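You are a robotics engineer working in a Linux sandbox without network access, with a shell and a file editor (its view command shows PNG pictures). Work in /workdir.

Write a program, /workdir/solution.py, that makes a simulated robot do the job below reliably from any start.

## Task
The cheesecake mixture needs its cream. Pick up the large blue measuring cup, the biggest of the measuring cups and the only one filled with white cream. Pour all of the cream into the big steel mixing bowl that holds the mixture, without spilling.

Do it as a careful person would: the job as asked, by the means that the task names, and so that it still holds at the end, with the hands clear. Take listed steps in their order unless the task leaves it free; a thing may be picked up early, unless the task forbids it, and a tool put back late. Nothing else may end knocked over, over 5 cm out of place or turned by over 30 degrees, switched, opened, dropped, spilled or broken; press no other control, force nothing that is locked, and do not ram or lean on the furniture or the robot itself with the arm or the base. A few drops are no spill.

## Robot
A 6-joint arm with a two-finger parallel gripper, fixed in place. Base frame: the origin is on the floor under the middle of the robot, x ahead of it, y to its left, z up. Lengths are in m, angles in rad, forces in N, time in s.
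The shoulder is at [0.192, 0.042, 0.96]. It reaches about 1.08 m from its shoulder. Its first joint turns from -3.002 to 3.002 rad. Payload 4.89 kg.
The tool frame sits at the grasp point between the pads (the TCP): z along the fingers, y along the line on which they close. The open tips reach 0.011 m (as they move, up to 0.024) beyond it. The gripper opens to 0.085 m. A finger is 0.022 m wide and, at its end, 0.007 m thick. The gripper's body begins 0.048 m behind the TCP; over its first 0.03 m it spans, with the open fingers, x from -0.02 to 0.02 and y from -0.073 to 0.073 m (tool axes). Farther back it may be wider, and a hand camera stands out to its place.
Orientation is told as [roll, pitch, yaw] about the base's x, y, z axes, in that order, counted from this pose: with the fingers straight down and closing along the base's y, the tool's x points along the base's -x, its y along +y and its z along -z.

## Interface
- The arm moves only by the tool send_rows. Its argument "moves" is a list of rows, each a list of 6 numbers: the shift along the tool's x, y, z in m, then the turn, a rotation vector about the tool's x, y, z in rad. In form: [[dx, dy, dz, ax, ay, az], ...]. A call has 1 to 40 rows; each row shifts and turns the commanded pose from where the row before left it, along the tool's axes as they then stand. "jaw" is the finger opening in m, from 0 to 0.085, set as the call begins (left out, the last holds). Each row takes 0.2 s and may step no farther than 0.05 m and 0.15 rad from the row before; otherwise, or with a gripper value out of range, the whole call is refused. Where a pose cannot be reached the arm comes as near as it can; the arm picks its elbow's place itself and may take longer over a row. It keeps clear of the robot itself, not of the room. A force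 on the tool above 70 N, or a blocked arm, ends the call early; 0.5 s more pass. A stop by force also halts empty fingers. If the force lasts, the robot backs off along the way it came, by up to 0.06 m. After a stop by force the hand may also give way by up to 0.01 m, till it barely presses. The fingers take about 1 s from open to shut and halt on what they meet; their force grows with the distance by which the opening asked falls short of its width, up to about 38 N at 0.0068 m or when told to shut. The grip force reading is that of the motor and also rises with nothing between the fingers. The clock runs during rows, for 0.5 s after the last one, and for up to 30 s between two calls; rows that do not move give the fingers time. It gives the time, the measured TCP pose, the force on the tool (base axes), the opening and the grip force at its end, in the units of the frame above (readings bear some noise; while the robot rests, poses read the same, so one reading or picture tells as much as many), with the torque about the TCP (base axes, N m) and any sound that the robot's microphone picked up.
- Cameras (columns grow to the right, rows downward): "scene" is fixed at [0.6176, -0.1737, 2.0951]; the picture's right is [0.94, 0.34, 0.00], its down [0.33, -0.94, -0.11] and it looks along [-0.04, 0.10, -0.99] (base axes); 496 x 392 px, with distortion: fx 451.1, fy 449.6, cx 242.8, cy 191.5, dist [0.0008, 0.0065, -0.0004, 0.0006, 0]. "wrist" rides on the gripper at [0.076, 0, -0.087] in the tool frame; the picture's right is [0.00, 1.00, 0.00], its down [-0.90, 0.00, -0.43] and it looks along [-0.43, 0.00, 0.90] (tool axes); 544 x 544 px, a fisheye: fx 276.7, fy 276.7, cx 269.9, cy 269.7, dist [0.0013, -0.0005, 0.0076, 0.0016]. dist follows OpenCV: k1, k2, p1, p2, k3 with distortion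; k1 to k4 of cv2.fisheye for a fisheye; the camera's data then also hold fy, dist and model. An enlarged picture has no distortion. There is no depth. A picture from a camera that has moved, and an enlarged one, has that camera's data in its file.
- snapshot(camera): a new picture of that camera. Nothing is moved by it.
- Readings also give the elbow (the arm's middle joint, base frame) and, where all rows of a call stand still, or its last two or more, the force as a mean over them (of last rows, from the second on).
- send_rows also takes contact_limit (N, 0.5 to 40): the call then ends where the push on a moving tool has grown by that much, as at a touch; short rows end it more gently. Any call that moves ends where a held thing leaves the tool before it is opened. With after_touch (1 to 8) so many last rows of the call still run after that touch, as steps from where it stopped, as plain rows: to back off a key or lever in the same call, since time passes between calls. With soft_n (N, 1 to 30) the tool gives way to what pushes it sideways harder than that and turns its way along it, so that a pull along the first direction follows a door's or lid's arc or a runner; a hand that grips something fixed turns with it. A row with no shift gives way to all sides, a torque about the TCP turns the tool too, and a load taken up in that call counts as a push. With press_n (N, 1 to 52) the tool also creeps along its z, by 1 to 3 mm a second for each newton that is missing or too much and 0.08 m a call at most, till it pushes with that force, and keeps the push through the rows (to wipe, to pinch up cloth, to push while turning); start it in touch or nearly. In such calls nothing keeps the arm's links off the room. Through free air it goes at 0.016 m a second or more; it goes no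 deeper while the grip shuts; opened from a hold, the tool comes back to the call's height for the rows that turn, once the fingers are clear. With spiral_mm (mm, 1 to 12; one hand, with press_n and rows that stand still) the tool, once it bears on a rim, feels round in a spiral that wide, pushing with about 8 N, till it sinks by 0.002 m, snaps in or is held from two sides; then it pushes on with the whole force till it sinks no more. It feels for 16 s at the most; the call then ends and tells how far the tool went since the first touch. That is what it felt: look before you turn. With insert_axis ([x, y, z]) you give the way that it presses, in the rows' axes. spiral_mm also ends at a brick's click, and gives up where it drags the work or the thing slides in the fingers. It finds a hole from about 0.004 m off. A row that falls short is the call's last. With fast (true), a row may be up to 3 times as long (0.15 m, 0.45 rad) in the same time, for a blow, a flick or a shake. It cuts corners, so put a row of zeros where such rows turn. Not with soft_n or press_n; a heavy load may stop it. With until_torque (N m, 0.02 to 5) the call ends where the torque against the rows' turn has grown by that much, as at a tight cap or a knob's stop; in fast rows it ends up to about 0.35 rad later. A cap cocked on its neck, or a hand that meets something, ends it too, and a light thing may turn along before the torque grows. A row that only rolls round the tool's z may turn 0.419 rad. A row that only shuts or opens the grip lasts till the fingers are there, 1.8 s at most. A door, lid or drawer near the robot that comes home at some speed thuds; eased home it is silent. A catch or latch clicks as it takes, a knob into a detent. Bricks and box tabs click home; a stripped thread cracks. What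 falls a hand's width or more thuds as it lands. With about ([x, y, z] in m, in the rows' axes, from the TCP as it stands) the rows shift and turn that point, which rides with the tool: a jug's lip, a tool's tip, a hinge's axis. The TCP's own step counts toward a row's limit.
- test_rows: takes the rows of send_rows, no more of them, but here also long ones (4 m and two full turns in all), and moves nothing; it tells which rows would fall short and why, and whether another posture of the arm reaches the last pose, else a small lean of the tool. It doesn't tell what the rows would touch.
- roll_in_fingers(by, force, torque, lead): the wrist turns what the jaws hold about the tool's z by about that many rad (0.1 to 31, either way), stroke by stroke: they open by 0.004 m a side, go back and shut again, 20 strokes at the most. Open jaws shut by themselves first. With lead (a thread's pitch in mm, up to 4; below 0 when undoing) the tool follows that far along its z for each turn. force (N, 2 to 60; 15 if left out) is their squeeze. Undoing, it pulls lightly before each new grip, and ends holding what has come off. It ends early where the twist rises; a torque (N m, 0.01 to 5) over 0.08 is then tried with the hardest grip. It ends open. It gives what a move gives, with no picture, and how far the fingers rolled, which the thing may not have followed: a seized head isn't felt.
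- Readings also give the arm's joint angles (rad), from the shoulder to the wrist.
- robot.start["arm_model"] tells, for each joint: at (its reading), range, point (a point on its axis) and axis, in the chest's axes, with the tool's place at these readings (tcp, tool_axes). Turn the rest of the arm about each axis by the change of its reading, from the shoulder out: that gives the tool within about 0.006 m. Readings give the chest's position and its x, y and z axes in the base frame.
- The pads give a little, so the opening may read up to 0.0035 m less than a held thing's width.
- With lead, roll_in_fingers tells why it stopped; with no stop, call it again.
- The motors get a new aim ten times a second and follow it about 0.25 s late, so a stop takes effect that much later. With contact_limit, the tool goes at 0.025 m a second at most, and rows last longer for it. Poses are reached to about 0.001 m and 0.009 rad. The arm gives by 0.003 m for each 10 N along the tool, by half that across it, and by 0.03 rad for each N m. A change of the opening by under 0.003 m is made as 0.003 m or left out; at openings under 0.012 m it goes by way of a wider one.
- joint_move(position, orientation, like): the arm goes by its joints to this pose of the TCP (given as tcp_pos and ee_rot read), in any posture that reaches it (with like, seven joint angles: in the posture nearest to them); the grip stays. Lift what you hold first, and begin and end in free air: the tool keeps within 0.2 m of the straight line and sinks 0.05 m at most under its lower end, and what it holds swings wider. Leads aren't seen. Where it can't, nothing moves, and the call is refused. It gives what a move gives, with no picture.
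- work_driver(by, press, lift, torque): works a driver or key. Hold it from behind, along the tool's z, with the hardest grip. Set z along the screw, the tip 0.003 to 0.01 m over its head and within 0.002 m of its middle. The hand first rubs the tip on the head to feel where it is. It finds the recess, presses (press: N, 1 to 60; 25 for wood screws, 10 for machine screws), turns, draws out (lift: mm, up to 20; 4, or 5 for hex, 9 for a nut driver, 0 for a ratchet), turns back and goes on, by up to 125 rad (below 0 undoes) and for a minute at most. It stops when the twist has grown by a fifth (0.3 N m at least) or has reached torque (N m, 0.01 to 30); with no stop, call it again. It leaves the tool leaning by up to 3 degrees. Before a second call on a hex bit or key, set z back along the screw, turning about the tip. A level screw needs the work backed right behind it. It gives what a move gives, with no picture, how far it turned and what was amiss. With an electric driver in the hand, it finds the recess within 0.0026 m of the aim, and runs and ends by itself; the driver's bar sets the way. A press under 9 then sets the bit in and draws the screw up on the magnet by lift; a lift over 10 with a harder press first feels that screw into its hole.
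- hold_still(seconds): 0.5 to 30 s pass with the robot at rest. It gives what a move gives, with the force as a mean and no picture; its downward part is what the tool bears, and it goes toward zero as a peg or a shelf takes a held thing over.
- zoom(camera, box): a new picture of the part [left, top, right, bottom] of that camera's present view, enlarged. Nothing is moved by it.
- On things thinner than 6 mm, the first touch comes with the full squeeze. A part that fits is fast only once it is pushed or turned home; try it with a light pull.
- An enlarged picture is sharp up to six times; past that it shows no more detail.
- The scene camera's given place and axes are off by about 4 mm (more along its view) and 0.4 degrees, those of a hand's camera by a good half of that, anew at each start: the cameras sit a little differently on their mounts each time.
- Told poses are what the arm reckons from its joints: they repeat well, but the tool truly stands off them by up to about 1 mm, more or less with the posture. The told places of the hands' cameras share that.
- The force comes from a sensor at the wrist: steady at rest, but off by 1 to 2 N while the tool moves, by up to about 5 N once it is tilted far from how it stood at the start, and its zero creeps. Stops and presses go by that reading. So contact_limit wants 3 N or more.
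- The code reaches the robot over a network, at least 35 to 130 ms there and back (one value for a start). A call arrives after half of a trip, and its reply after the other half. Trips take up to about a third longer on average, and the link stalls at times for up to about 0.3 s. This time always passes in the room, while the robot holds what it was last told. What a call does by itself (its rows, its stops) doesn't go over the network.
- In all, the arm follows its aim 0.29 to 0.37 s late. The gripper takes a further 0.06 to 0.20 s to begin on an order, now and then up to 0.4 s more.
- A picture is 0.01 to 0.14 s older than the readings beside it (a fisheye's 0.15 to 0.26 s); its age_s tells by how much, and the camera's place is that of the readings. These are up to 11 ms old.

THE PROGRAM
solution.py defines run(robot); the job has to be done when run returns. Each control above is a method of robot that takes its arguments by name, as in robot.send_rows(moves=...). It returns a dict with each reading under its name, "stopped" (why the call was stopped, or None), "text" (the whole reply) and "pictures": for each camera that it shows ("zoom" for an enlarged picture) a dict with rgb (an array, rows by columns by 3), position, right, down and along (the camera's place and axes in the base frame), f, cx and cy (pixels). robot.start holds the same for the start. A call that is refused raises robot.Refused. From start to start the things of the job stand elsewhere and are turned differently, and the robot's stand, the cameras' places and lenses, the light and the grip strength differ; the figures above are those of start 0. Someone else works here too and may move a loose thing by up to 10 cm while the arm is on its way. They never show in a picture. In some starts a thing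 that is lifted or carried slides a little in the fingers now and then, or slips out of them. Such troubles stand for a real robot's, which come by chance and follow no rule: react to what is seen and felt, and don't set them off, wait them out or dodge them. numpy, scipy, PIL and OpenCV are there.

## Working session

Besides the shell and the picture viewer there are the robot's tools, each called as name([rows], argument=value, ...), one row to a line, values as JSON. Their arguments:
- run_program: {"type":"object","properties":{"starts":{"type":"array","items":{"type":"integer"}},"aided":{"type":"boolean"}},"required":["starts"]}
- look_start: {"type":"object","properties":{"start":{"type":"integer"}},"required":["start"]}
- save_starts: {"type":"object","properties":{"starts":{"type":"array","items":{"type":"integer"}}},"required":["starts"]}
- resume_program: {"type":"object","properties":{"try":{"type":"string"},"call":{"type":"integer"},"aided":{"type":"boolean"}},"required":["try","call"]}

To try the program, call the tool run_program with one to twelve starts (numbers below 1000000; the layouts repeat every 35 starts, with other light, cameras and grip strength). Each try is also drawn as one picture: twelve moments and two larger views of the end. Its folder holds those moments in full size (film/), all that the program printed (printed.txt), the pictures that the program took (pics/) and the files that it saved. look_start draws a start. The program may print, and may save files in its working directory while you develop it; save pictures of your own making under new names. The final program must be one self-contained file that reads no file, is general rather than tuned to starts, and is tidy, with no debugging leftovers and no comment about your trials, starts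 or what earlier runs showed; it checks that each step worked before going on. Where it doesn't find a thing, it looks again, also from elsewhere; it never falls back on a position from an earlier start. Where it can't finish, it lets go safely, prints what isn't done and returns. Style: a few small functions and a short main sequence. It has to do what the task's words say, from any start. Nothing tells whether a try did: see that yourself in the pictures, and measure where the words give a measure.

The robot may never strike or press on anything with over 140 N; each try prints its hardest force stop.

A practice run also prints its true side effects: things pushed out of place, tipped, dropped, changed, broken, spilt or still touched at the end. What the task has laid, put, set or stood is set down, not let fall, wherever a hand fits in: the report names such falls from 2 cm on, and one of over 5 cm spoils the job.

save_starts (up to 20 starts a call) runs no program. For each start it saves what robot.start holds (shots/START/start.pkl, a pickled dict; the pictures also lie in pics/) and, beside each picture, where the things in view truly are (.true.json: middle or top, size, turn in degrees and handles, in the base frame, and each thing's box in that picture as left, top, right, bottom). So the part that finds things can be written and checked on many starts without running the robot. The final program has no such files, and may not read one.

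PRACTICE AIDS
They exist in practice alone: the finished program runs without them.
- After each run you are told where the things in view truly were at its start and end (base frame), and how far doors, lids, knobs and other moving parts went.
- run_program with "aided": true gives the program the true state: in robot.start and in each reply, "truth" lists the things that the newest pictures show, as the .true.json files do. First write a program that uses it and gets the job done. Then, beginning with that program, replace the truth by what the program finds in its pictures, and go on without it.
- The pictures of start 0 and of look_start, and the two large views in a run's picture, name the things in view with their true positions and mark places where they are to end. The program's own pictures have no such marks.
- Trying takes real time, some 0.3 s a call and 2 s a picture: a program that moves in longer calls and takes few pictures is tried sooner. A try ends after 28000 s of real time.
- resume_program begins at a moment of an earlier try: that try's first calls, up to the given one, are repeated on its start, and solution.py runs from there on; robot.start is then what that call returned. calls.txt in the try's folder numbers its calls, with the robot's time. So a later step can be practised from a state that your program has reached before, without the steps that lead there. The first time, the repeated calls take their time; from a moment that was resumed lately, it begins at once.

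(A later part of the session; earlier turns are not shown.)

run_program(starts=[166114,620810,135794,655450,354503,643240,936684,782877,207982,118887,667716,655828])

```text
start 166114: the program ran to its end; ended at 179 s after 58 calls; force stops 0; side effects: none; picture: runs/021_start166114/film.png
truly, at the start (base frame, m): measuring cup middle [1.002, -0.169, 0.928], turned 5.0 degrees; steel mixing bowl middle [0.822, 0.204, 0.973], turned -90.0 degrees
truly, at the end (base frame, m): measuring cup middle [0.961, -0.213, 0.928], turned -85.0 degrees; steel mixing bowl middle [0.822, 0.204, 0.973], turned -90.0 degrees; beater middle [0.756, 0.309, 1.057], turned 19.0 degrees
truly, parts that move: hob power key slides from 0 (shut) to 2 (open) mm: -0 at the start, -0 to -0 on the way, -0 at the end; hob plus key slides from 0 (shut) to 2 (open) mm: -0 at the start, -0 to -0 on the way, -0 at the end; hob minus key slides from 0 (shut) to 2 (open) mm: -0 at the start, -0 to -0 on the way, -0 at the end; back right ring key slides from 0 (shut) to 2 (open) mm: -0 at the start, -0 to -0 on the way, -0 at the end; front right ring key slides from 0 (shut) to 2 (open) mm: -0 at the start, -0 to -0 on the way, -0 at the end; back left ring key slides from 0 (shut) to 2 (open) mm: -0 at the start, -0 to -0 on the way, -0 at the end; cooker hood high fan button slides from 0 (shut) to 2 (open) mm: -0 at the start, -0 to -0 on the way, -0 at the end; cooker hood low fan button slides from 0 (shut) to 2 (open) mm: -0 at the start, -0 to -0 on the way, -0 at the end
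The cream is in the bowl and the cup stands on the worktop.

start 620810: the program ran to its end; ended at 141 s after 42 calls; force stops 0; side effects: none; picture: runs/021_start620810/film.png
truly, at the start (base frame, m): measuring cup middle [0.917, -0.184, 0.928], turned -159.0 degrees; steel mixing bowl middle [0.773, 0.204, 0.973], turned -90.0 degrees; cooker hood high fan button middle [0.717, 0.015, 1.63], slid to -0.0 (shut 0.0, open 0.002); cooker hood low fan button middle [0.717, 0.05, 1.63], slid to -0.0 (shut 0.0, open 0.002); cooker hood light button middle [0.717, 0.1, 1.63], slid to -0.0 (shut 0.0, open 0.002)
truly, at the end (base frame, m): measuring cup middle [0.923, -0.191, 0.928], turned -152.0 degrees; steel mixing bowl middle [0.773, 0.204, 0.973], turned -90.0 degrees; hob plus key middle [0.694, -0.008, 0.903], slid to -0.0 (shut 0.0, open 0.002); hob power key middle [0.694, -0.045, 0.903], slid to -0.0 (shut 0.0, open 0.002); hob minus key middle [0.694, 0.02, 0.903], slid to -0.0 (shut 0.0, open 0.002); back right ring key middle [0.694, 0.057, 0.903], slid to -0.0 (shut 0.0, open 0.002); front right ring key middle [0.694, 0.083, 0.903], slid to -0.0 (shut 0.0, open 0.002); back left ring key middle [0.694, 0.109, 0.903], slid to -0.0 (shut 0.0, open 0.002); front left ring key middle [0.694, 0.135, 0.903], slid to -0.0 (shut 0.0, open 0.002)
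truly, parts that move: cooker hood high fan button slides from 0 (shut) to 2 (open) mm: -0 at the start, -0 to -0 on the way, -0 at the end; cooker hood low fan button slides from 0 (shut) to 2 (open) mm: -0 at the start, -0 to -0 on the way, -0 at the end; cooker hood light button slides from 0 (shut) to 2 (open) mm: -0 at the start, -0 to -0 on the way, -0 at the end; hob plus key slides from 0 (shut) to 2 (open) mm: -0 at the start, -0 to -0 on the way, -0 at the end; hob power key slides from 0 (shut) to 2 (open) mm: -0 at the start, -0 to -0 on the way, -0 at the end; hob minus key slides from 0 (shut) to 2 (open) mm: -0 at the start, -0 to -0 on the way, -0 at the end; back right ring key slides from 0 (shut) to 2 (open) mm: -0 at the start, -0 to -0 on the way, -0 at the end; front right ring key slides from 0 (shut) to 2 (open) mm: -0 at the start, -0 to -0 on the way, -0 at the end
The cream is in the bowl and the cup stands on the worktop.

start 135794: the program ran to its end; ended at 186 s after 58 calls; force stops 0; side effects: none; picture: runs/021_start135794/film.png
truly, at the start (base frame, m): measuring cup middle [1.081, -0.219, 0.928], turned -11.0 degrees; steel mixing bowl middle [0.822, 0.204, 0.973], turned -90.0 degrees
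truly, at the end (base frame, m): measuring cup middle [0.894, -0.225, 0.928], turned 71.0 degrees; steel mixing bowl middle [0.822, 0.204, 0.973], turned -90.0 degrees
truly, parts that move: hob power key slides from 0 (shut) to 2 (open) mm: -0 at the start, -0 to -0 on the way, -0 at the end; hob plus key slides from 0 (shut) to 2 (open) mm: -0 at the start, -0 to -0 on the way, -0 at the end; hob minus key slides from 0 (shut) to 2 (open) mm: -0 at the start, -0 to -0 on the way, -0 at the end; back right ring key slides from 0 (shut) to 2 (open) mm: -0 at the start, -0 to -0 on the way, -0 at the end; front right ring key slides from 0 (shut) to 2 (open) mm: -0 at the start, -0 to -0 on the way, -0 at the end; back left ring key slides from 0 (shut) to 2 (open) mm: -0 at the start, -0 to -0 on the way, -0 at the end; front left ring key slides from 0 (shut) to 2 (open) mm: -0 at the start, -0 to -0 on the way, -0 at the end; kitchen scale tare button slides from 0 (shut) to 2 (open) mm: -0 at the start, -0 to -0 on the way, -0 at the end
The cream is in the bowl and the cup stands on the worktop.

start 655450: the program ran to its end; ended at 171 s after 58 calls; force stops 0; side effects: none; picture: runs/021_start655450/film.png
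truly, at the start (base frame, m): measuring cup middle [0.882, -0.232, 0.928], turned -66.0 degrees; steel mixing bowl middle [0.823, 0.204, 0.973], turned -90.0 degrees
truly, at the end (base frame, m): measuring cup middle [0.809, -0.248, 0.928], turned -101.0 degrees; steel mixing bowl middle [0.823, 0.204, 0.973], turned -90.0 degrees; beater middle [0.756, 0.309, 1.057], turned 19.0 degrees
truly, parts that move: hob power key slides from 0 (shut) to 2 (open) mm: -0 at the start, -0 to -0 on the way, -0 at the end; hob plus key slides from 0 (shut) to 2 (open) mm: -0 at the start, -0 to -0 on the way, -0 at the end; hob minus key slides from 0 (shut) to 2 (open) mm: -0 at the start, -0 to -0 on the way, -0 at the end; back right ring key slides from 0 (shut) to 2 (open) mm: -0 at the start, -0 to -0 on the way, -0 at the end; front right ring key slides from 0 (shut) to 2 (open) mm: -0 at the start, -0 to -0 on the way, -0 at the end; kitchen scale tare button slides from 0 (shut) to 2 (open) mm: -0 at the start, -0 to -0 on the way, -0 at the end; top baking drawer slides from 0 (shut) to 380 (open) mm: 0 at the start, 0 to 0 on the way, 0 at the end; back left ring key slides from 0 (shut) to 2 (open) mm: -0 at the start, -0 to -0 on the way, -0 at the end
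The cream is in the bowl and the cup stands on the worktop.

start 354503: the program ran to its end; ended at 185 s after 58 calls; force stops 0; side effects: none; picture: runs/021_start354503/film.png
truly, at the start (base frame, m): measuring cup middle [0.949, -0.234, 0.928], turned 7.0 degrees; steel mixing bowl middle [0.873, 0.154, 0.973], turned -90.0 degrees
truly, at the end (base frame, m): measuring cup middle [0.861, -0.21, 0.928], turned 83.0 degrees; steel mixing bowl middle [0.873, 0.154, 0.973], turned -90.0 degrees
truly, parts that move: hob power key slides from 0 (shut) to 2 (open) mm: -0 at the start, -0 to -0 on the way, -0 at the end; hob plus key slides from 0 (shut) to 2 (open) mm: -0 at the start, -0 to -0 on the way, -0 at the end; hob minus key slides from 0 (shut) to 2 (open) mm: -0 at the start, -0 to -0 on the way, -0 at the end; back right ring key slides from 0 (shut) to 2 (open) mm: -0 at the start, -0 to -0 on the way, -0 at the end; front right ring key slides from 0 (shut) to 2 (open) mm: -0 at the start, -0 to -0 on the way, -0 at the end; back left ring key slides from 0 (shut) to 2 (open) mm: -0 at the start, -0 to -0 on the way, -0 at the end; top baking drawer slides from 0 (shut) to 380 (open) mm: 0 at the start, 0 to 0 on the way, 0 at the end; front left ring key slides from 0 (shut) to 2 (open) mm: -0 at the start, -0 to -0 on the way, -0 at the end
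The cream is in the bowl and the cup stands on the worktop.

start 643240: the program ran to its end; ended at 142 s after 42 calls; force stops 0; side effects: none; picture: runs/021_start643240/film.png
truly, at the start (base frame, m): measuring cup middle [0.833, -0.215, 0.928], turned 138.0 degrees; steel mixing bowl middle [0.823, 0.204, 0.973], turned -90.0 degrees
truly, at the end (base frame, m): measuring cup middle [0.846, -0.215, 0.928], turned 130.0 degrees; steel mixing bowl middle [0.823, 0.204, 0.973], turned -90.0 degrees
truly, parts that move: cooker hood high fan button slides from 0 (shut) to 2 (open) mm: -0 at the start, -0 to -0 on the way, -0 at the end; cooker hood low fan button slides from 0 (shut) to 2 (open) mm: -0 at the start, -0 to -0 on the way, -0 at the end; cooker hood light button slides from 0 (shut) to 2 (open) mm: -0 at the start, -0 to -0 on the way, -0 at the end; hob plus key slides from 0 (shut) to 2 (open) mm: -0 at the start, -0 to -0 on the way, -0 at the end; hob minus key slides from 0 (shut) to 2 (open) mm: -0 at the start, -0 to -0 on the way, -0 at the end; hob power key slides from 0 (shut) to 2 (open) mm: -0 at the start, -0 to -0 on the way, -0 at the end; back right ring key slides from 0 (shut) to 2 (open) mm: -0 at the start, -0 to -0 on the way, -0 at the end; front right ring key slides from 0 (shut) to 2 (open) mm: -0 at the start, -0 to -0 on the way, -0 at the end
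The cream is in the bowl and the cup stands on the worktop.

start 936684: the program ran to its end; ended at 138 s after 42 calls; force stops 0; side effects: none; picture: runs/021_start936684/film.png
truly, at the start (base frame, m): measuring cup middle [0.839, -0.345, 0.928], turned 160.0 degrees; steel mixing bowl middle [0.823, 0.154, 0.973], turned -90.0 degrees
truly, at the end (base frame, m): measuring cup middle [0.848, -0.355, 0.928], turned 166.0 degrees; steel mixing bowl middle [0.823, 0.154, 0.973], turned -90.0 degrees; hob plus key middle [0.744, -0.058, 0.903], slid to -0.0 (shut 0.0, open 0.002); hob minus key middle [0.744, -0.03, 0.903], slid to -0.0 (shut 0.0, open 0.002); hob power key middle [0.744, -0.095, 0.903], slid to -0.0 (shut 0.0, open 0.002); back right ring key middle [0.744, 0.007, 0.903], slid to -0.0 (shut 0.0, open 0.002)
truly, parts that move: hob plus key slides from 0 (shut) to 2 (open) mm: -0 at the start, -0 to -0 on the way, -0 at the end; hob minus key slides from 0 (shut) to 2 (open) mm: -0 at the start, -0 to -0 on the way, -0 at the end; hob power key slides from 0 (shut) to 2 (open) mm: -0 at the start, -0 to -0 on the way, -0 at the end; back right ring key slides from 0 (shut) to 2 (open) mm: -0 at the start, -0 to -0 on the way, -0 at the end; cooker hood low fan button slides from 0 (shut) to 2 (open) mm: -0 at the start, -0 to -0 on the way, -0 at the end; cooker hood high fan button slides from 0 (shut) to 2 (open) mm: -0 at the start, -0 to -0 on the way, -0 at the end; cooker hood light button slides from 0 (shut) to 2 (open) mm: -0 at the start, -0 to -0 on the way, -0 at the end; front right ring key slides from 0 (shut) to 2 (open) mm: -0 at the start, -0 to -0 on the way, -0 at the end
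The cream is in the bowl and the cup stands on the worktop.

start 782877: the program ran to its end; ended at 138 s after 42 calls; force stops 0; side effects: none; picture: runs/021_start782877/film.png
truly, at the start (base frame, m): measuring cup middle [0.888, -0.264, 0.928], turned 57.0 degrees; steel mixing bowl middle [0.823, 0.154, 0.973], turned -90.0 degrees
truly, at the end (base frame, m): measuring cup middle [0.892, -0.269, 0.928], turned 51.0 degrees; steel mixing bowl middle [0.823, 0.154, 0.973], turned -90.0 degrees; beater middle [0.756, 0.259, 1.057], turned 19.0 degrees; back left ring key middle [0.744, 0.059, 0.903], slid to -0.0 (shut 0.0, open 0.002); front right ring key middle [0.744, 0.033, 0.903], slid to -0.0 (shut 0.0, open 0.002); front left ring key middle [0.744, 0.085, 0.903], slid to -0.0 (shut 0.0, open 0.002); back right ring key middle [0.744, 0.007, 0.903], slid to -0.0 (shut 0.0, open 0.002); hob minus key middle [0.744, -0.03, 0.903], slid to -0.0 (shut 0.0, open 0.002)
truly, parts that move: back left ring key slides from 0 (shut) to 2 (open) mm: -0 at the start, -0 to -0 on the way, -0 at the end; front right ring key slides from 0 (shut) to 2 (open) mm: -0 at the start, -0 to -0 on the way, -0 at the end; front left ring key slides from 0 (shut) to 2 (open) mm: -0 at the start, -0 to -0 on the way, -0 at the end; back right ring key slides from 0 (shut) to 2 (open) mm: -0 at the start, -0 to -0 on the way, -0 at the end; hob minus key slides from 0 (shut) to 2 (open) mm: -0 at the start, -0 to -0 on the way, -0 at the end; cooker hood low fan button slides from 0 (shut) to 2 (open) mm: -0 at the start, -0 to -0 on the way, -0 at the end; cooker hood high fan button slides from 0 (shut) to 2 (open) mm: -0 at the start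, -0 to -0 on the way, -0 at the end; cooker hood light button slides from 0 (shut) to 2 (open) mm: -0 at the start, -0 to -0 on the way, -0 at the end
The cream is in the bowl and the cup stands on the worktop.

start 207982: the program ran to its end; ended at 182 s after 58 calls; force stops 0; side effects: none; picture: runs/021_start207982/film.png
truly, at the start (base frame, m): measuring cup middle [0.96, -0.139, 0.928], turned 20.0 degrees; steel mixing bowl middle [0.722, 0.254, 0.973], turned -90.0 degrees; cooker hood high fan button middle [0.667, 0.065, 1.63], slid to -0.0 (shut 0.0, open 0.002); cooker hood low fan button middle [0.667, 0.1, 1.63], slid to -0.0 (shut 0.0, open 0.002)
truly, at the end (base frame, m): measuring cup middle [0.924, -0.111, 0.928], turned 80.0 degrees; steel mixing bowl middle [0.722, 0.254, 0.973], turned -90.0 degrees; hob minus key middle [0.644, 0.07, 0.903], slid to -0.0 (shut 0.0, open 0.002); hob plus key middle [0.644, 0.042, 0.903], slid to -0.0 (shut 0.0, open 0.002); back right ring key middle [0.644, 0.107, 0.903], slid to -0.0 (shut 0.0, open 0.002); hob power key middle [0.644, 0.005, 0.903], slid to -0.0 (shut 0.0, open 0.002); front right ring key middle [0.644, 0.133, 0.903], slid to -0.0 (shut 0.0, open 0.002); back left ring key middle [0.644, 0.159, 0.903], slid to -0.0 (shut 0.0, open 0.002); front left ring key middle [0.644, 0.185, 0.903], slid to -0.0 (shut 0.0, open 0.002); beater middle [0.656, 0.359, 1.057], turned 19.0 degrees; beater middle [0.69, 0.371, 1.057], turned 19.0 degrees
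truly, parts that move: cooker hood high fan button slides from 0 (shut) to 2 (open) mm: -0 at the start, -0 to -0 on the way, -0 at the end; cooker hood low fan button slides from 0 (shut) to 2 (open) mm: -0 at the start, -0 to -0 on the way, -0 at the end; hob minus key slides from 0 (shut) to 2 (open) mm: -0 at the start, -0 to -0 on the way, -0 at the end; hob plus key slides from 0 (shut) to 2 (open) mm: -0 at the start, -0 to -0 on the way, -0 at the end; back right ring key slides from 0 (shut) to 2 (open) mm: -0 at the start, -0 to -0 on the way, -0 at the end; hob power key slides from 0 (shut) to 2 (open) mm: -0 at the start, -0 to -0 on the way, -0 at the end; front right ring key slides from 0 (shut) to 2 (open) mm: -0 at the start, -0 to -0 on the way, -0 at the end; back left ring key slides from 0 (shut) to 2 (open) mm: -0 at the start, -0 to -0 on the way, -0 at the end
The cream is in the bowl and the cup stands on the worktop.

start 118887: the program ran to its end; ended at 135 s after 42 calls; force stops 0; side effects: none; picture: runs/021_start118887/film.png
truly, at the start (base frame, m): measuring cup middle [0.845, -0.277, 0.928], turned -162.0 degrees; steel mixing bowl middle [0.823, 0.154, 0.973], turned -90.0 degrees
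truly, at the end (base frame, m): measuring cup middle [0.846, -0.285, 0.928], turned -155.0 degrees; steel mixing bowl middle [0.823, 0.154, 0.973], turned -90.0 degrees; beater middle [0.756, 0.259, 1.057], turned 19.0 degrees; back left ring key middle [0.744, 0.059, 0.903], slid to -0.0 (shut 0.0, open 0.002); front left ring key middle [0.744, 0.085, 0.903], slid to -0.0 (shut 0.0, open 0.002); front right ring key middle [0.744, 0.033, 0.903], slid to -0.0 (shut 0.0, open 0.002); back right ring key middle [0.744, 0.007, 0.903], slid to -0.0 (shut 0.0, open 0.002)
truly, parts that move: back left ring key slides from 0 (shut) to 2 (open) mm: -0 at the start, -0 to -0 on the way, -0 at the end; front left ring key slides from 0 (shut) to 2 (open) mm: -0 at the start, -0 to -0 on the way, -0 at the end; front right ring key slides from 0 (shut) to 2 (open) mm: -0 at the start, -0 to -0 on the way, -0 at the end; back right ring key slides from 0 (shut) to 2 (open) mm: -0 at the start, -0 to -0 on the way, -0 at the end; cooker hood low fan button slides from 0 (shut) to 2 (open) mm: -0 at the start, -0 to -0 on the way, -0 at the end; cooker hood high fan button slides from 0 (shut) to 2 (open) mm: -0 at the start, -0 to -0 on the way, -0 at the end; cooker hood light button slides from 0 (shut) to 2 (open) mm: -0 at the start, -0 to -0 on the way, -0 at the end; hob minus key slides from 0 (shut) to 2 (open) mm: -0 at the start, -0 to -0 on the way, -0 at the end
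The cream is in the bowl and the cup stands on the worktop.

start 667716: the program ran to its end; ended at 135 s after 42 calls; force stops 0; side effects: none; picture: runs/021_start667716/film.png
truly, at the start (base frame, m): measuring cup middle [0.888, -0.335, 0.928], turned 177.0 degrees; steel mixing bowl middle [0.823, 0.154, 0.973], turned -90.0 degrees
truly, at the end (base frame, m): measuring cup middle [0.89, -0.344, 0.928], turned -176.0 degrees; steel mixing bowl middle [0.823, 0.154, 0.973], turned -90.0 degrees; silicone spatula middle [0.69, -0.38, 0.906], turned -90.0 degrees; hob power key middle [0.744, -0.095, 0.903], slid to -0.0 (shut 0.0, open 0.002); hob plus key middle [0.744, -0.058, 0.903], slid to -0.0 (shut 0.0, open 0.002); top baking drawer middle [0.595, -0.235, 0.756], slid to 0.0 (shut 0.0, open 0.38); hob minus key middle [0.744, -0.03, 0.903], slid to -0.0 (shut 0.0, open 0.002)
truly, parts that move: hob power key slides from 0 (shut) to 2 (open) mm: -0 at the start, -0 to -0 on the way, -0 at the end; hob plus key slides from 0 (shut) to 2 (open) mm: -0 at the start, -0 to -0 on the way, -0 at the end; top baking drawer slides from 0 (shut) to 380 (open) mm: 0 at the start, 0 to 0 on the way, 0 at the end; hob minus key slides from 0 (shut) to 2 (open) mm: -0 at the start, -0 to -0 on the way, -0 at the end; cooker hood low fan button slides from 0 (shut) to 2 (open) mm: -0 at the start, -0 to -0 on the way, -0 at the end; cooker hood high fan button slides from 0 (shut) to 2 (open) mm: -0 at the start, -0 to -0 on the way, -0 at the end; cooker hood light button slides from 0 (shut) to 2 (open) mm: -0 at the start, -0 to -0 on the way, -0 at the end; back right ring key slides from 0 (shut) to 2 (open) mm: -0 at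 the start, -0 to -0 on the way, -0 at the end
The cream is in the bowl and the cup stands on the worktop.

start 655828: the program ran to its end; ended at 176 s after 58 calls; force stops 0; side effects: none; picture: runs/021_start655828/film.png
truly, at the start (base frame, m): measuring cup middle [0.832, -0.472, 0.928], turned 4.0 degrees; steel mixing bowl middle [0.823, 0.104, 0.973], turned -90.0 degrees
truly, at the end (base frame, m): measuring cup middle [0.815, -0.447, 0.928], turned 41.0 degrees; steel mixing bowl middle [0.823, 0.104, 0.973], turned -90.0 degrees
truly, parts that move: kitchen scale tare button slides from 0 (shut) to 2 (open) mm: -0 at the start, -0 to -0 on the way, -0 at the end; hob power key slides from 0 (shut) to 2 (open) mm: -0 at the start, -0 to -0 on the way, -0 at the end; hob plus key slides from 0 (shut) to 2 (open) mm: -0 at the start, -0 to -0 on the way, -0 at the end; dial turns from 0 (shut) to 355 (open) degrees: 0 at the start, 0 to 0 on the way, 0 at the end; hob minus key slides from 0 (shut) to 2 (open) mm: -0 at the start, -0 to -0 on the way, -0 at the end; top baking drawer slides from 0 (shut) to 380 (open) mm: 0 at the start, 0 to 0 on the way, 0 at the end; back right ring key slides from 0 (shut) to 2 (open) mm: -0 at the start, -0 to -0 on the way, -0 at the end; cooker hood light button slides from 0 (shut) to 2 (open) mm: -0 at the start, -0 to -0 on the way, -0 at the end
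The cream is in the bowl and the cup stands on the worktop.
```

```bash
cd /workdir && ls runs/021_start166114/film | tr '\n' ' '; cat > dev/ends.py <<'E'
import sys,glob,json,numpy as np
from PIL import Image, ImageDraw
G={};exec(open('dev/clean.py').read(),G)
def load(f):
    p=json.load(open(f[:-4]+'.json')); p={k:(np.array(v) if isinstance(v,list) else v) for k,v in p.items()}; p['rgb']=np.array(Image.open(f).convert('RGB')); return p
ds=sorted(g for a in sys.argv[2:] for g in glob.glob(a)); W=240
im=Image.new('RGB',(W*6,W*((len(ds)+2)//3)))
for i,d in enumerate(ds):
    ws=sorted(glob.glob(d+'/pics/*_wrist.png')); ss=sorted(glob.glob(d+'/pics/*_scene.png'))
    p=load(ss[1]); b=G['find_bowl'](G['balanced'](p,G['colour_cast'](p['rgb'])),np.array([0.85,0.15,0.9]),0.6); u,v=G['project'](p,b)
    for j,t in enumerate((Image.open(ss[-1]).crop((u-100,v-100,u+100,v+100)),Image.open(ws[-1]).crop((132,112,412,392)))):
        t=t.resize((W,W)); ImageDraw.Draw(t).text((4,4),d.split('start')[1],fill='yellow')
        im.paste(t,((i%3*2+j)*W,i//3*W))
im.save(sys.argv[1])
E
python3 dev/ends.py dev/ends_021.png 'runs/021*'
```

```text
00_0s.png 01_13s.png 02_28s.png 03_42s.png 04_58s.png 05_73s.png 06_93s.png 07_100s.png 08_113s.png 09_134s.png 10_157s.png 11_179s.png 
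```

View /workdir/dev/ends_021.png

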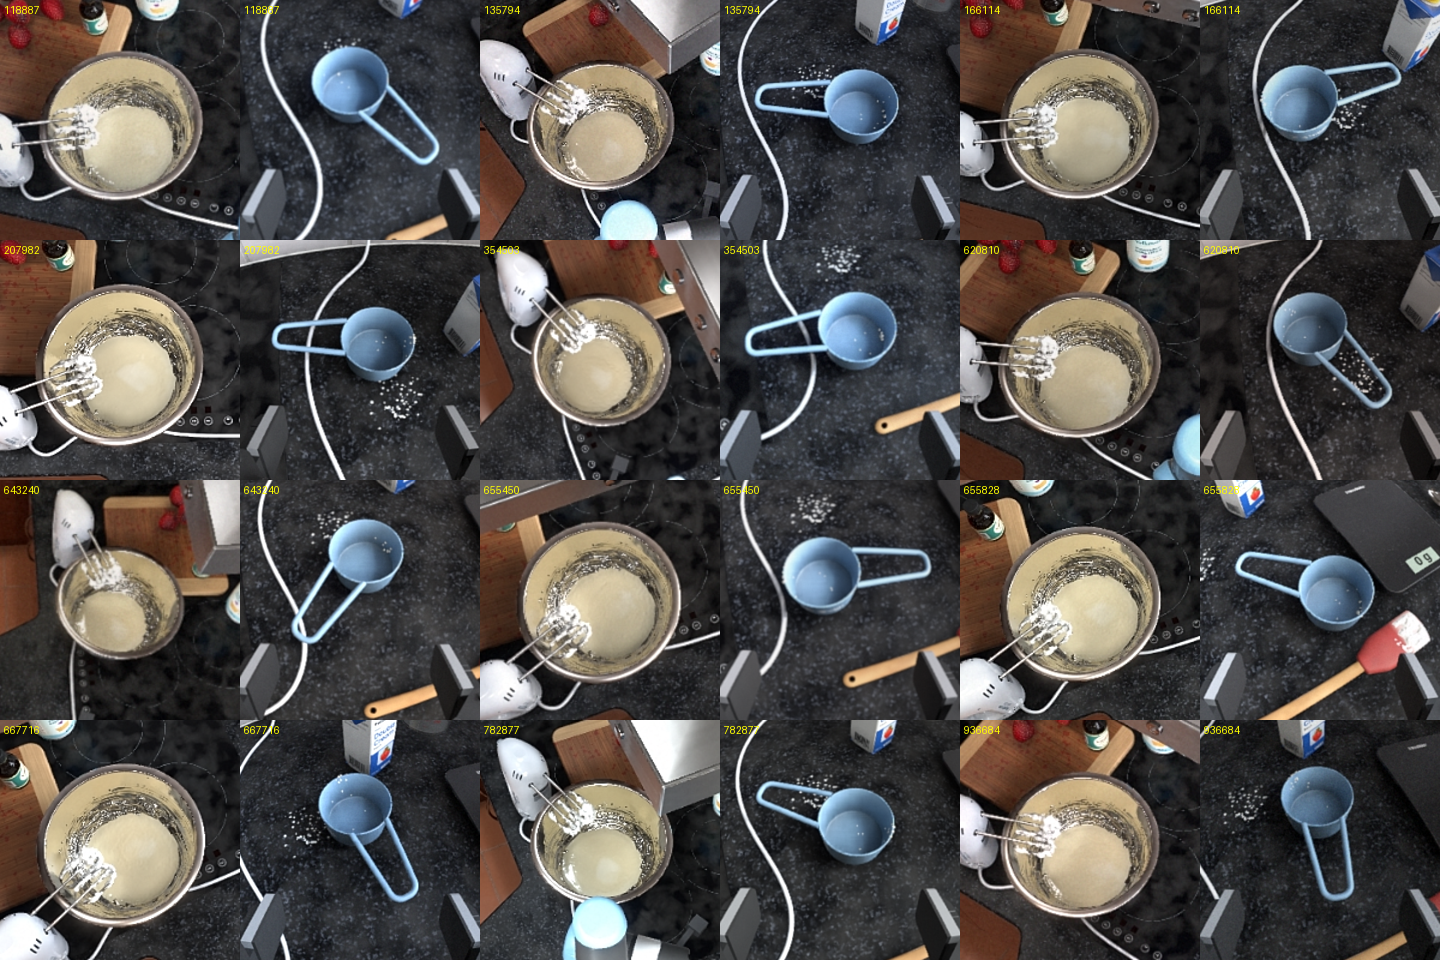

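run_program(starts=[733425,216182,427778,112448,628887,817424,72714,647968,69085,710629,236886,570026])

```text
start 733425: the program ran to its end; ended at 186 s after 59 calls; force stops 0; side effects: none; picture: runs/022_start733425/film.png
truly, at the start (base frame, m): measuring cup middle [0.845, -0.254, 0.928], turned 13.0 degrees; steel mixing bowl middle [0.822, 0.154, 0.973], turned -90.0 degrees
truly, at the end (base frame, m): measuring cup middle [0.805, -0.222, 0.928], turned 93.0 degrees; steel mixing bowl middle [0.822, 0.154, 0.973], turned -90.0 degrees; beater middle [0.756, 0.259, 1.057], turned 19.0 degrees; back left ring key middle [0.744, 0.059, 0.903], slid to -0.0 (shut 0.0, open 0.002); front left ring key middle [0.744, 0.085, 0.903], slid to -0.0 (shut 0.0, open 0.002); front right ring key middle [0.744, 0.033, 0.903], slid to -0.0 (shut 0.0, open 0.002); back right ring key middle [0.744, 0.007, 0.903], slid to -0.0 (shut 0.0, open 0.002)
truly, parts that move: back left ring key slides from 0 (shut) to 2 (open) mm: -0 at the start, -0 to -0 on the way, -0 at the end; front right ring key slides from 0 (shut) to 2 (open) mm: -0 at the start, -0 to -0 on the way, -0 at the end; back right ring key slides from 0 (shut) to 2 (open) mm: -0 at the start, -0 to -0 on the way, -0 at the end; hob power key slides from 0 (shut) to 2 (open) mm: -0 at the start, -0 to -0 on the way, -0 at the end; hob plus key slides from 0 (shut) to 2 (open) mm: -0 at the start, -0 to -0 on the way, -0 at the end; hob minus key slides from 0 (shut) to 2 (open) mm: -0 at the start, -0 to -0 on the way, -0 at the end; kitchen scale tare button slides from 0 (shut) to 2 (open) mm: -0 at the start, -0 to -0 on the way, -0 at the end; top baking drawer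 slides from 0 (shut) to 380 (open) mm: 0 at the start, 0 to 0 on the way, 0 at the end
The cream is in the bowl and the cup stands on the worktop.

start 216182: the program ran to its end; ended at 131 s after 42 calls; force stops 0; side effects: none; picture: runs/022_start216182/film.png
truly, at the start (base frame, m): measuring cup middle [0.835, -0.209, 0.928], turned -141.0 degrees; steel mixing bowl middle [0.823, 0.204, 0.973], turned -90.0 degrees
truly, at the end (base frame, m): measuring cup middle [0.839, -0.213, 0.928], turned -137.0 degrees; steel mixing bowl middle [0.823, 0.204, 0.973], turned -90.0 degrees; silicone spatula middle [0.69, -0.33, 0.906], turned -90.0 degrees
truly, parts that move: cooker hood high fan button slides from 0 (shut) to 2 (open) mm: -0 at the start, -0 to -0 on the way, -0 at the end; cooker hood low fan button slides from 0 (shut) to 2 (open) mm: -0 at the start, -0 to -0 on the way, -0 at the end; cooker hood light button slides from 0 (shut) to 2 (open) mm: -0 at the start, -0 to -0 on the way, -0 at the end; hob plus key slides from 0 (shut) to 2 (open) mm: -0 at the start, -0 to -0 on the way, -0 at the end; hob minus key slides from 0 (shut) to 2 (open) mm: -0 at the start, -0 to -0 on the way, -0 at the end; hob power key slides from 0 (shut) to 2 (open) mm: -0 at the start, -0 to -0 on the way, -0 at the end; back right ring key slides from 0 (shut) to 2 (open) mm: -0 at the start, -0 to -0 on the way, -0 at the end; front right ring key slides from 0 (shut) to 2 (open) mm: -0 at the start, -0 to -0 on the way, -0 at the end
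The cream is in the bowl and the cup stands on the worktop.

start 427778: the program ran to its end; ended at 180 s after 58 calls; force stops 0; side effects: none; picture: runs/022_start427778/film.png
truly, at the start (base frame, m): measuring cup middle [0.85, -0.154, 0.928], turned 60.0 degrees; steel mixing bowl middle [0.773, 0.204, 0.973], turned -90.0 degrees
truly, at the end (base frame, m): measuring cup middle [0.823, -0.147, 0.928], turned 94.0 degrees; steel mixing bowl middle [0.773, 0.204, 0.973], turned -90.0 degrees; beater middle [0.706, 0.309, 1.057], turned 19.0 degrees; beater middle [0.74, 0.321, 1.057], turned 19.0 degrees; front left ring key middle [0.694, 0.135, 0.903], slid to -0.0 (shut 0.0, open 0.002); back left ring key middle [0.694, 0.109, 0.903], slid to -0.0 (shut 0.0, open 0.002); hand mixer middle [0.683, 0.428, 1.002], turned -71.0 degrees
truly, parts that move: front left ring key slides from 0 (shut) to 2 (open) mm: -0 at the start, -0 to -0 on the way, -0 at the end; back left ring key slides from 0 (shut) to 2 (open) mm: -0 at the start, -0 to -0 on the way, -0 at the end; hob power key slides from 0 (shut) to 2 (open) mm: -0 at the start, -0 to -0 on the way, -0 at the end; hob plus key slides from 0 (shut) to 2 (open) mm: -0 at the start, -0 to -0 on the way, -0 at the end; hob minus key slides from 0 (shut) to 2 (open) mm: -0 at the start, -0 to -0 on the way, -0 at the end; back right ring key slides from 0 (shut) to 2 (open) mm: -0 at the start, -0 to -0 on the way, -0 at the end; front right ring key slides from 0 (shut) to 2 (open) mm: -0 at the start, -0 to -0 on the way, -0 at the end; cooker hood high fan button slides from 0 (shut) to 2 (open) mm: -0 at the start, -0 to -0 on the way, -0 at the end
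The cream is in the bowl and the cup stands on the worktop.

start 112448: the program ran to its end; ended at 135 s after 42 calls; force stops 0; side effects: none; picture: runs/022_start112448/film.png
truly, at the start (base frame, m): measuring cup middle [0.976, -0.298, 0.928], turned -158.0 degrees; steel mixing bowl middle [0.823, 0.104, 0.973], turned -90.0 degrees
truly, at the end (base frame, m): measuring cup middle [0.976, -0.315, 0.928], turned -162.0 degrees; steel mixing bowl middle [0.823, 0.104, 0.973], turned -90.0 degrees; front right ring key middle [0.744, -0.017, 0.903], slid to -0.0 (shut 0.0, open 0.002); back right ring key middle [0.744, -0.043, 0.903], slid to -0.0 (shut 0.0, open 0.002); back left ring key middle [0.744, 0.009, 0.903], slid to -0.0 (shut 0.0, open 0.002); hob minus key middle [0.744, -0.08, 0.903], slid to -0.0 (shut 0.0, open 0.002); front left ring key middle [0.744, 0.035, 0.903], slid to -0.0 (shut 0.0, open 0.002); beater middle [0.756, 0.209, 1.057], turned 19.0 degrees; hob plus key middle [0.744, -0.108, 0.903], slid to -0.0 (shut 0.0, open 0.002)
truly, parts that move: front right ring key slides from 0 (shut) to 2 (open) mm: -0 at the start, -0 to -0 on the way, -0 at the end; back right ring key slides from 0 (shut) to 2 (open) mm: -0 at the start, -0 to -0 on the way, -0 at the end; back left ring key slides from 0 (shut) to 2 (open) mm: -0 at the start, -0 to -0 on the way, -0 at the end; hob minus key slides from 0 (shut) to 2 (open) mm: -0 at the start, -0 to -0 on the way, -0 at the end; front left ring key slides from 0 (shut) to 2 (open) mm: -0 at the start, -0 to -0 on the way, -0 at the end; hob plus key slides from 0 (shut) to 2 (open) mm: -0 at the start, -0 to -0 on the way, -0 at the end; cooker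 hood light button slides from 0 (shut) to 2 (open) mm: -0 at the start, -0 to -0 on the way, -0 at the end; cooker hood low fan button slides from 0 (shut) to 2 (open) mm: -0 at the start, -0 to -0 on the way, -0 at the end
The cream is in the bowl and the cup stands on the worktop.

start 628887: the program ran to its end; ended at 135 s after 42 calls; force stops 0; side effects: none; picture: runs/022_start628887/film.png
truly, at the start (base frame, m): measuring cup middle [0.893, -0.357, 0.928], turned -124.0 degrees; steel mixing bowl middle [0.823, 0.154, 0.973], turned -90.0 degrees
truly, at the end (base frame, m): measuring cup middle [0.906, -0.361, 0.928], turned -119.0 degrees; steel mixing bowl middle [0.823, 0.154, 0.973], turned -90.0 degrees; silicone spatula middle [0.69, -0.38, 0.906], turned -90.0 degrees
truly, parts that move: cooker hood low fan button slides from 0 (shut) to 2 (open) mm: -0 at the start, -0 to -0 on the way, -0 at the end; cooker hood high fan button slides from 0 (shut) to 2 (open) mm: -0 at the start, -0 to -0 on the way, -0 at the end; cooker hood light button slides from 0 (shut) to 2 (open) mm: -0 at the start, -0 to -0 on the way, -0 at the end; back right ring key slides from 0 (shut) to 2 (open) mm: -0 at the start, -0 to -0 on the way, -0 at the end; front right ring key slides from 0 (shut) to 2 (open) mm: -0 at the start, -0 to -0 on the way, -0 at the end; hob minus key slides from 0 (shut) to 2 (open) mm: -0 at the start, -0 to -0 on the way, -0 at the end; back left ring key slides from 0 (shut) to 2 (open) mm: -0 at the start, -0 to -0 on the way, -0 at the end; hob plus key slides from 0 (shut) to 2 (open) mm: -0 at the start, -0 to -0 on the way, -0 at the end
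The cream is in the bowl and the cup stands on the worktop.

start 817424: the program ran to its end; ended at 141 s after 42 calls; force stops 0; side effects: none; picture: runs/022_start817424/film.png
truly, at the start (base frame, m): measuring cup middle [0.875, -0.383, 0.928], turned 174.0 degrees; steel mixing bowl middle [0.873, 0.154, 0.973], turned -90.0 degrees
truly, at the end (base frame, m): measuring cup middle [0.873, -0.397, 0.928], turned 176.0 degrees; steel mixing bowl middle [0.873, 0.154, 0.973], turned -90.0 degrees
truly, parts that move: cooker hood low fan button slides from 0 (shut) to 2 (open) mm: -0 at the start, -0 to -0 on the way, -0 at the end; cooker hood high fan button slides from 0 (shut) to 2 (open) mm: -0 at the start, -0 to -0 on the way, -0 at the end; cooker hood light button slides from 0 (shut) to 2 (open) mm: -0 at the start, -0 to -0 on the way, -0 at the end; back right ring key slides from 0 (shut) to 2 (open) mm: -0 at the start, -0 to -0 on the way, -0 at the end; hob minus key slides from 0 (shut) to 2 (open) mm: -0 at the start, -0 to -0 on the way, -0 at the end; hob plus key slides from 0 (shut) to 2 (open) mm: -0 at the start, -0 to -0 on the way, -0 at the end; hob power key slides from 0 (shut) to 2 (open) mm: -0 at the start, -0 to -0 on the way, -0 at the end; kitchen scale tare button slides from 0 (shut) to 2 (open) mm: -0 at the start, -0 to -0 on the way, -0 at the end
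The cream is in the bowl and the cup stands on the worktop.

start 72714: the program ran to its end; ended at 181 s after 58 calls; force stops 0; side effects: none; picture: runs/022_start72714/film.png
truly, at the start (base frame, m): measuring cup middle [0.878, -0.288, 0.928], turned -14.0 degrees; steel mixing bowl middle [0.822, 0.154, 0.973], turned -90.0 degrees
truly, at the end (base frame, m): measuring cup middle [0.848, -0.235, 0.928], turned 89.0 degrees; steel mixing bowl middle [0.822, 0.154, 0.973], turned -90.0 degrees; hob power key middle [0.744, -0.095, 0.903], slid to -0.0 (shut 0.0, open 0.002); hob plus key middle [0.744, -0.058, 0.903], slid to -0.0 (shut 0.0, open 0.002); hob minus key middle [0.744, -0.03, 0.903], slid to -0.0 (shut 0.0, open 0.002)
truly, parts that move: hob power key slides from 0 (shut) to 2 (open) mm: -0 at the start, -0 to -0 on the way, -0 at the end; hob plus key slides from 0 (shut) to 2 (open) mm: -0 at the start, -0 to -0 on the way, -0 at the end; hob minus key slides from 0 (shut) to 2 (open) mm: -0 at the start, -0 to -0 on the way, -0 at the end; back right ring key slides from 0 (shut) to 2 (open) mm: -0 at the start, -0 to -0 on the way, -0 at the end; front right ring key slides from 0 (shut) to 2 (open) mm: -0 at the start, -0 to -0 on the way, -0 at the end; back left ring key slides from 0 (shut) to 2 (open) mm: -0 at the start, -0 to -0 on the way, -0 at the end; top baking drawer slides from 0 (shut) to 380 (open) mm: 0 at the start, 0 to 0 on the way, 0 at the end; kitchen scale tare button slides from 0 (shut) to 2 (open) mm: -0 at the start, -0 to -0 on the way, -0 at the end
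The cream is in the bowl and the cup stands on the worktop.

start 647968: the program ran to its end; ended at 134 s after 42 calls; force stops 0; side effects: none; picture: runs/022_start647968/film.png
truly, at the start (base frame, m): measuring cup middle [0.891, -0.21, 0.928], turned -134.0 degrees; steel mixing bowl middle [0.823, 0.204, 0.973], turned -90.0 degrees
truly, at the end (base frame, m): measuring cup middle [0.896, -0.215, 0.928], turned -129.0 degrees; steel mixing bowl middle [0.823, 0.204, 0.973], turned -90.0 degrees; beater middle [0.756, 0.309, 1.057], turned 19.0 degrees; beater eject button middle [0.713, 0.485, 1.062], slid to -0.0 (shut 0.0, open 0.005); hand mixer middle [0.733, 0.428, 1.002], turned -71.0 degrees; mixer speed switch middle [0.711, 0.491, 1.014], slid to -0.0 (shut 0.0, open 0.021); beater middle [0.79, 0.321, 1.057], turned 19.0 degrees
truly, parts that move: beater eject button slides from 0 (shut) to 5 (open) mm: -0 at the start, -0 to -0 on the way, -0 at the end; mixer speed switch slides from 0 (shut) to 21 (open) mm: -0 at the start, -0 to -0 on the way, -0 at the end; cooker hood high fan button slides from 0 (shut) to 2 (open) mm: -0 at the start, -0 to -0 on the way, -0 at the end; cooker hood low fan button slides from 0 (shut) to 2 (open) mm: -0 at the start, -0 to -0 on the way, -0 at the end; cooker hood light button slides from 0 (shut) to 2 (open) mm: -0 at the start, -0 to -0 on the way, -0 at the end; hob plus key slides from 0 (shut) to 2 (open) mm: -0 at the start, -0 to -0 on the way, -0 at the end; hob minus key slides from 0 (shut) to 2 (open) mm: -0 at the start, -0 to -0 on the way, -0 at the end; hob power key slides from 0 (shut) to 2 (open) mm: -0 at the start, -0 to -0 on the way, -0 at the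 end
The cream is in the bowl and the cup stands on the worktop.

start 69085: the program ran to its end; ended at 180 s after 58 calls; force stops 0; side effects: none; picture: runs/022_start69085/film.png
truly, at the start (base frame, m): measuring cup middle [0.835, -0.43, 0.928], turned -2.0 degrees; steel mixing bowl middle [0.773, 0.154, 0.973], turned -90.0 degrees
truly, at the end (base frame, m): measuring cup middle [0.813, -0.4, 0.928], turned 51.0 degrees; steel mixing bowl middle [0.773, 0.154, 0.973], turned -90.0 degrees
truly, parts that move: kitchen scale tare button slides from 0 (shut) to 2 (open) mm: -0 at the start, -0 to -0 on the way, -0 at the end; hob power key slides from 0 (shut) to 2 (open) mm: -0 at the start, -0 to -0 on the way, -0 at the end; hob plus key slides from 0 (shut) to 2 (open) mm: -0 at the start, -0 to -0 on the way, -0 at the end; hob minus key slides from 0 (shut) to 2 (open) mm: -0 at the start, -0 to -0 on the way, -0 at the end; dial turns from 0 (shut) to 355 (open) degrees: 0 at the start, 0 to 0 on the way, 0 at the end; back right ring key slides from 0 (shut) to 2 (open) mm: -0 at the start, -0 to -0 on the way, -0 at the end; cooker hood low fan button slides from 0 (shut) to 2 (open) mm: -0 at the start, -0 to -0 on the way, -0 at the end; cooker hood high fan button slides from 0 (shut) to 2 (open) mm: -0 at the start, -0 to -0 on the way, -0 at the end
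The cream is in the bowl and the cup stands on the worktop.

start 710629: the program ran to its end; ended at 144 s after 42 calls; force stops 0; side effects: none; picture: runs/022_start710629/film.png
truly, at the start (base frame, m): measuring cup middle [0.907, -0.174, 0.928], turned 150.0 degrees; steel mixing bowl middle [0.772, 0.204, 0.973], turned -90.0 degrees
truly, at the end (base frame, m): measuring cup middle [0.92, -0.17, 0.928], turned 142.0 degrees; steel mixing bowl middle [0.772, 0.204, 0.973], turned -90.0 degrees; front right ring key middle [0.694, 0.083, 0.903], slid to -0.0 (shut 0.0, open 0.002); back right ring key middle [0.694, 0.057, 0.903], slid to -0.0 (shut 0.0, open 0.002); back left ring key middle [0.694, 0.109, 0.903], slid to -0.0 (shut 0.0, open 0.002); hob minus key middle [0.694, 0.02, 0.903], slid to -0.0 (shut 0.0, open 0.002); beater middle [0.706, 0.309, 1.057], turned 19.0 degrees; front left ring key middle [0.694, 0.135, 0.903], slid to -0.0 (shut 0.0, open 0.002); hob plus key middle [0.694, -0.008, 0.903], slid to -0.0 (shut 0.0, open 0.002); hob power key middle [0.694, -0.045, 0.903], slid to -0.0 (shut 0.0, open 0.002); beater middle [0.74, 0.321, 1.057], turned 19.0 degrees
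truly, parts that move: front right ring key slides from 0 (shut) to 2 (open) mm: -0 at the start, -0 to -0 on the way, -0 at the end; back right ring key slides from 0 (shut) to 2 (open) mm: -0 at the start, -0 to -0 on the way, -0 at the end; back left ring key slides from 0 (shut) to 2 (open) mm: -0 at the start, -0 to -0 on the way, -0 at the end; hob minus key slides from 0 (shut) to 2 (open) mm: -0 at the start, -0 to -0 on the way, -0 at the end; front left ring key slides from 0 (shut) to 2 (open) mm: -0 at the start, -0 to -0 on the way, -0 at the end; hob plus key slides from 0 (shut) to 2 (open) mm: -0 at the start, -0 to -0 on the way, -0 at the end; hob power key slides from 0 (shut) to 2 (open) mm: -0 at the start, -0 to -0 on the way, -0 at the end; cooker hood high fan button slides from 0 (shut) to 2 (open) mm: -0 at the start, -0 to -0 on the way, -0 at the end
The cream is in the bowl and the cup stands on the worktop.

start 236886: the program ran to its end; ended at 137 s after 42 calls; force stops 0; side effects: none; picture: runs/022_start236886/film.png
truly, at the start (base frame, m): measuring cup middle [0.845, -0.362, 0.928], turned 56.0 degrees; steel mixing bowl middle [0.823, 0.104, 0.973], turned -90.0 degrees
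truly, at the end (base frame, m): measuring cup middle [0.851, -0.364, 0.928], turned 51.0 degrees; steel mixing bowl middle [0.823, 0.104, 0.973], turned -90.0 degrees; beater middle [0.756, 0.209, 1.057], turned 19.0 degrees; beater eject button middle [0.713, 0.385, 1.062], slid to -0.0 (shut 0.0, open 0.005); hand mixer middle [0.733, 0.328, 1.002], turned -71.0 degrees
truly, parts that move: beater eject button slides from 0 (shut) to 5 (open) mm: -0 at the start, -0 to -0 on the way, -0 at the end; cooker hood light button slides from 0 (shut) to 2 (open) mm: -0 at the start, -0 to -0 on the way, -0 at the end; cooker hood low fan button slides from 0 (shut) to 2 (open) mm: -0 at the start, -0 to -0 on the way, -0 at the end; cooker hood high fan button slides from 0 (shut) to 2 (open) mm: -0 at the start, -0 to -0 on the way, -0 at the end; front right ring key slides from 0 (shut) to 2 (open) mm: -0 at the start, -0 to -0 on the way, -0 at the end; back right ring key slides from 0 (shut) to 2 (open) mm: -0 at the start, -0 to -0 on the way, -0 at the end; hob minus key slides from 0 (shut) to 2 (open) mm: -0 at the start, -0 to -0 on the way, -0 at the end; hob plus key slides from 0 (shut) to 2 (open) mm: -0 at the start, -0 to -0 on the way, -0 at the end
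The cream is in the bowl and the cup stands on the worktop.

start 570026: the program ran to its end; ended at 186 s after 58 calls; force stops 0; side effects: none; picture: runs/022_start570026/film.png
truly, at the start (base frame, m): measuring cup middle [0.983, 0.02, 0.928], turned 15.0 degrees; steel mixing bowl middle [0.723, 0.454, 0.973], turned -90.0 degrees
truly, at the end (base frame, m): measuring cup middle [0.95, 0.048, 0.928], turned 73.0 degrees; steel mixing bowl middle [0.723, 0.454, 0.973], turned -90.0 degrees
truly, parts that move: hob power key slides from 0 (shut) to 2 (open) mm: -0 at the start, -0 to -0 on the way, -0 at the end; hob plus key slides from 0 (shut) to 2 (open) mm: -0 at the start, -0 to -0 on the way, -0 at the end; hob minus key slides from 0 (shut) to 2 (open) mm: -0 at the start, -0 to -0 on the way, -0 at the end; back right ring key slides from 0 (shut) to 2 (open) mm: -0 at the start, -0 to -0 on the way, -0 at the end; front right ring key slides from 0 (shut) to 2 (open) mm: -0 at the start, -0 to -0 on the way, -0 at the end; back left ring key slides from 0 (shut) to 2 (open) mm: -0 at the start, -0 to -0 on the way, -0 at the end; kitchen scale tare button slides from 0 (shut) to 2 (open) mm: -0 at the start, -0 to -0 on the way, -0 at the end; cooker hood high fan button slides from 0 (shut) to 2 (open) mm: -0 at the start, -0 to -0 on the way, -0 at the end
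The cream is in the bowl and the cup stands on the worktop.
```

save_starts(starts=[5000,5001,5002,5003,5004,5005,5006,5007,5008,5009,5010,5011,5012,5013,5014,5015,5016,5017,5018,5019])

```text
shots/5000: start.pkl, pics/000_scene.true.json, pics/000_wrist.true.json
shots/5001: start.pkl, pics/000_scene.true.json, pics/000_wrist.true.json
shots/5002: start.pkl, pics/000_scene.true.json, pics/000_wrist.true.json
shots/5003: start.pkl, pics/000_scene.true.json, pics/000_wrist.true.json
shots/5004: start.pkl, pics/000_scene.true.json, pics/000_wrist.true.json
shots/5005: start.pkl, pics/000_scene.true.json, pics/000_wrist.true.json
shots/5006: start.pkl, pics/000_scene.true.json, pics/000_wrist.true.json
shots/5007: start.pkl, pics/000_scene.true.json, pics/000_wrist.true.json
shots/5008: start.pkl, pics/000_scene.true.json, pics/000_wrist.true.json
shots/5009: start.pkl, pics/000_scene.true.json, pics/000_wrist.true.json
shots/5010: start.pkl, pics/000_scene.true.json, pics/000_wrist.true.json
shots/5011: start.pkl, pics/000_scene.true.json, pics/000_wrist.true.json
shots/5012: start.pkl, pics/000_scene.true.json, pics/000_wrist.true.json
shots/5013: start.pkl, pics/000_scene.true.json, pics/000_wrist.true.json
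shots/5014: start.pkl, pics/000_scene.true.json, pics/000_wrist.true.json
shots/5015: start.pkl, pics/000_scene.true.json, pics/000_wrist.true.json
shots/5016: start.pkl, pics/000_scene.true.json, pics/000_wrist.true.json
shots/5017: start.pkl, pics/000_scene.true.json, pics/000_wrist.true.json
shots/5018: start.pkl, pics/000_scene.true.json, pics/000_wrist.true.json
shots/5019: start.pkl, pics/000_scene.true.json, pics/000_wrist.true.json
```

save_starts(starts=[5020,5021,5022,5023,5024,5025,5026,5027,5028,5029,5030,5031,5032,5033,5034,5035,5036,5037,5038,5039])

```text
shots/5020: start.pkl, pics/000_scene.true.json, pics/000_wrist.true.json
shots/5021: start.pkl, pics/000_scene.true.json, pics/000_wrist.true.json
shots/5022: start.pkl, pics/000_scene.true.json, pics/000_wrist.true.json
shots/5023: start.pkl, pics/000_scene.true.json, pics/000_wrist.true.json
shots/5024: start.pkl, pics/000_scene.true.json, pics/000_wrist.true.json
shots/5025: start.pkl, pics/000_scene.true.json, pics/000_wrist.true.json
shots/5026: start.pkl, pics/000_scene.true.json, pics/000_wrist.true.json
shots/5027: start.pkl, pics/000_scene.true.json, pics/000_wrist.true.json
shots/5028: start.pkl, pics/000_scene.true.json, pics/000_wrist.true.json
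shots/5029: start.pkl, pics/000_scene.true.json, pics/000_wrist.true.json
shots/5030: start.pkl, pics/000_scene.true.json, pics/000_wrist.true.json
shots/5031: start.pkl, pics/000_scene.true.json, pics/000_wrist.true.json
shots/5032: start.pkl, pics/000_scene.true.json, pics/000_wrist.true.json
shots/5033: start.pkl, pics/000_scene.true.json, pics/000_wrist.true.json
shots/5034: start.pkl, pics/000_scene.true.json, pics/000_wrist.true.json
shots/5035: start.pkl, pics/000_scene.true.json, pics/000_wrist.true.json
shots/5036: start.pkl, pics/000_scene.true.json, pics/000_wrist.true.json
shots/5037: start.pkl, pics/000_scene.true.json, pics/000_wrist.true.json
shots/5038: start.pkl, pics/000_scene.true.json, pics/000_wrist.true.json
shots/5039: start.pkl, pics/000_scene.true.json, pics/000_wrist.true.json
```

save_starts(starts=[5040,5041,5042,5043,5044,5045,5046,5047,5048,5049,5050,5051,5052,5053,5054,5055,5056,5057,5058,5059])

```text
shots/5040: start.pkl, pics/000_scene.true.json, pics/000_wrist.true.json
shots/5041: start.pkl, pics/000_scene.true.json, pics/000_wrist.true.json
shots/5042: start.pkl, pics/000_scene.true.json, pics/000_wrist.true.json
shots/5043: start.pkl, pics/000_scene.true.json, pics/000_wrist.true.json
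shots/5044: start.pkl, pics/000_scene.true.json, pics/000_wrist.true.json
shots/5045: start.pkl, pics/000_scene.true.json, pics/000_wrist.true.json
shots/5046: start.pkl, pics/000_scene.true.json, pics/000_wrist.true.json
shots/5047: start.pkl, pics/000_scene.true.json, pics/000_wrist.true.json
shots/5048: start.pkl, pics/000_scene.true.json, pics/000_wrist.true.json
shots/5049: start.pkl, pics/000_scene.true.json, pics/000_wrist.true.json
shots/5050: start.pkl, pics/000_scene.true.json, pics/000_wrist.true.json
shots/5051: start.pkl, pics/000_scene.true.json, pics/000_wrist.true.json
shots/5052: start.pkl, pics/000_scene.true.json, pics/000_wrist.true.json
shots/5053: start.pkl, pics/000_scene.true.json, pics/000_wrist.true.json
shots/5054: start.pkl, pics/000_scene.true.json, pics/000_wrist.true.json
shots/5055: start.pkl, pics/000_scene.true.json, pics/000_wrist.true.json
shots/5056: start.pkl, pics/000_scene.true.json, pics/000_wrist.true.json
shots/5057: start.pkl, pics/000_scene.true.json, pics/000_wrist.true.json
shots/5058: start.pkl, pics/000_scene.true.json, pics/000_wrist.true.json
shots/5059: start.pkl, pics/000_scene.true.json, pics/000_wrist.true.json
```

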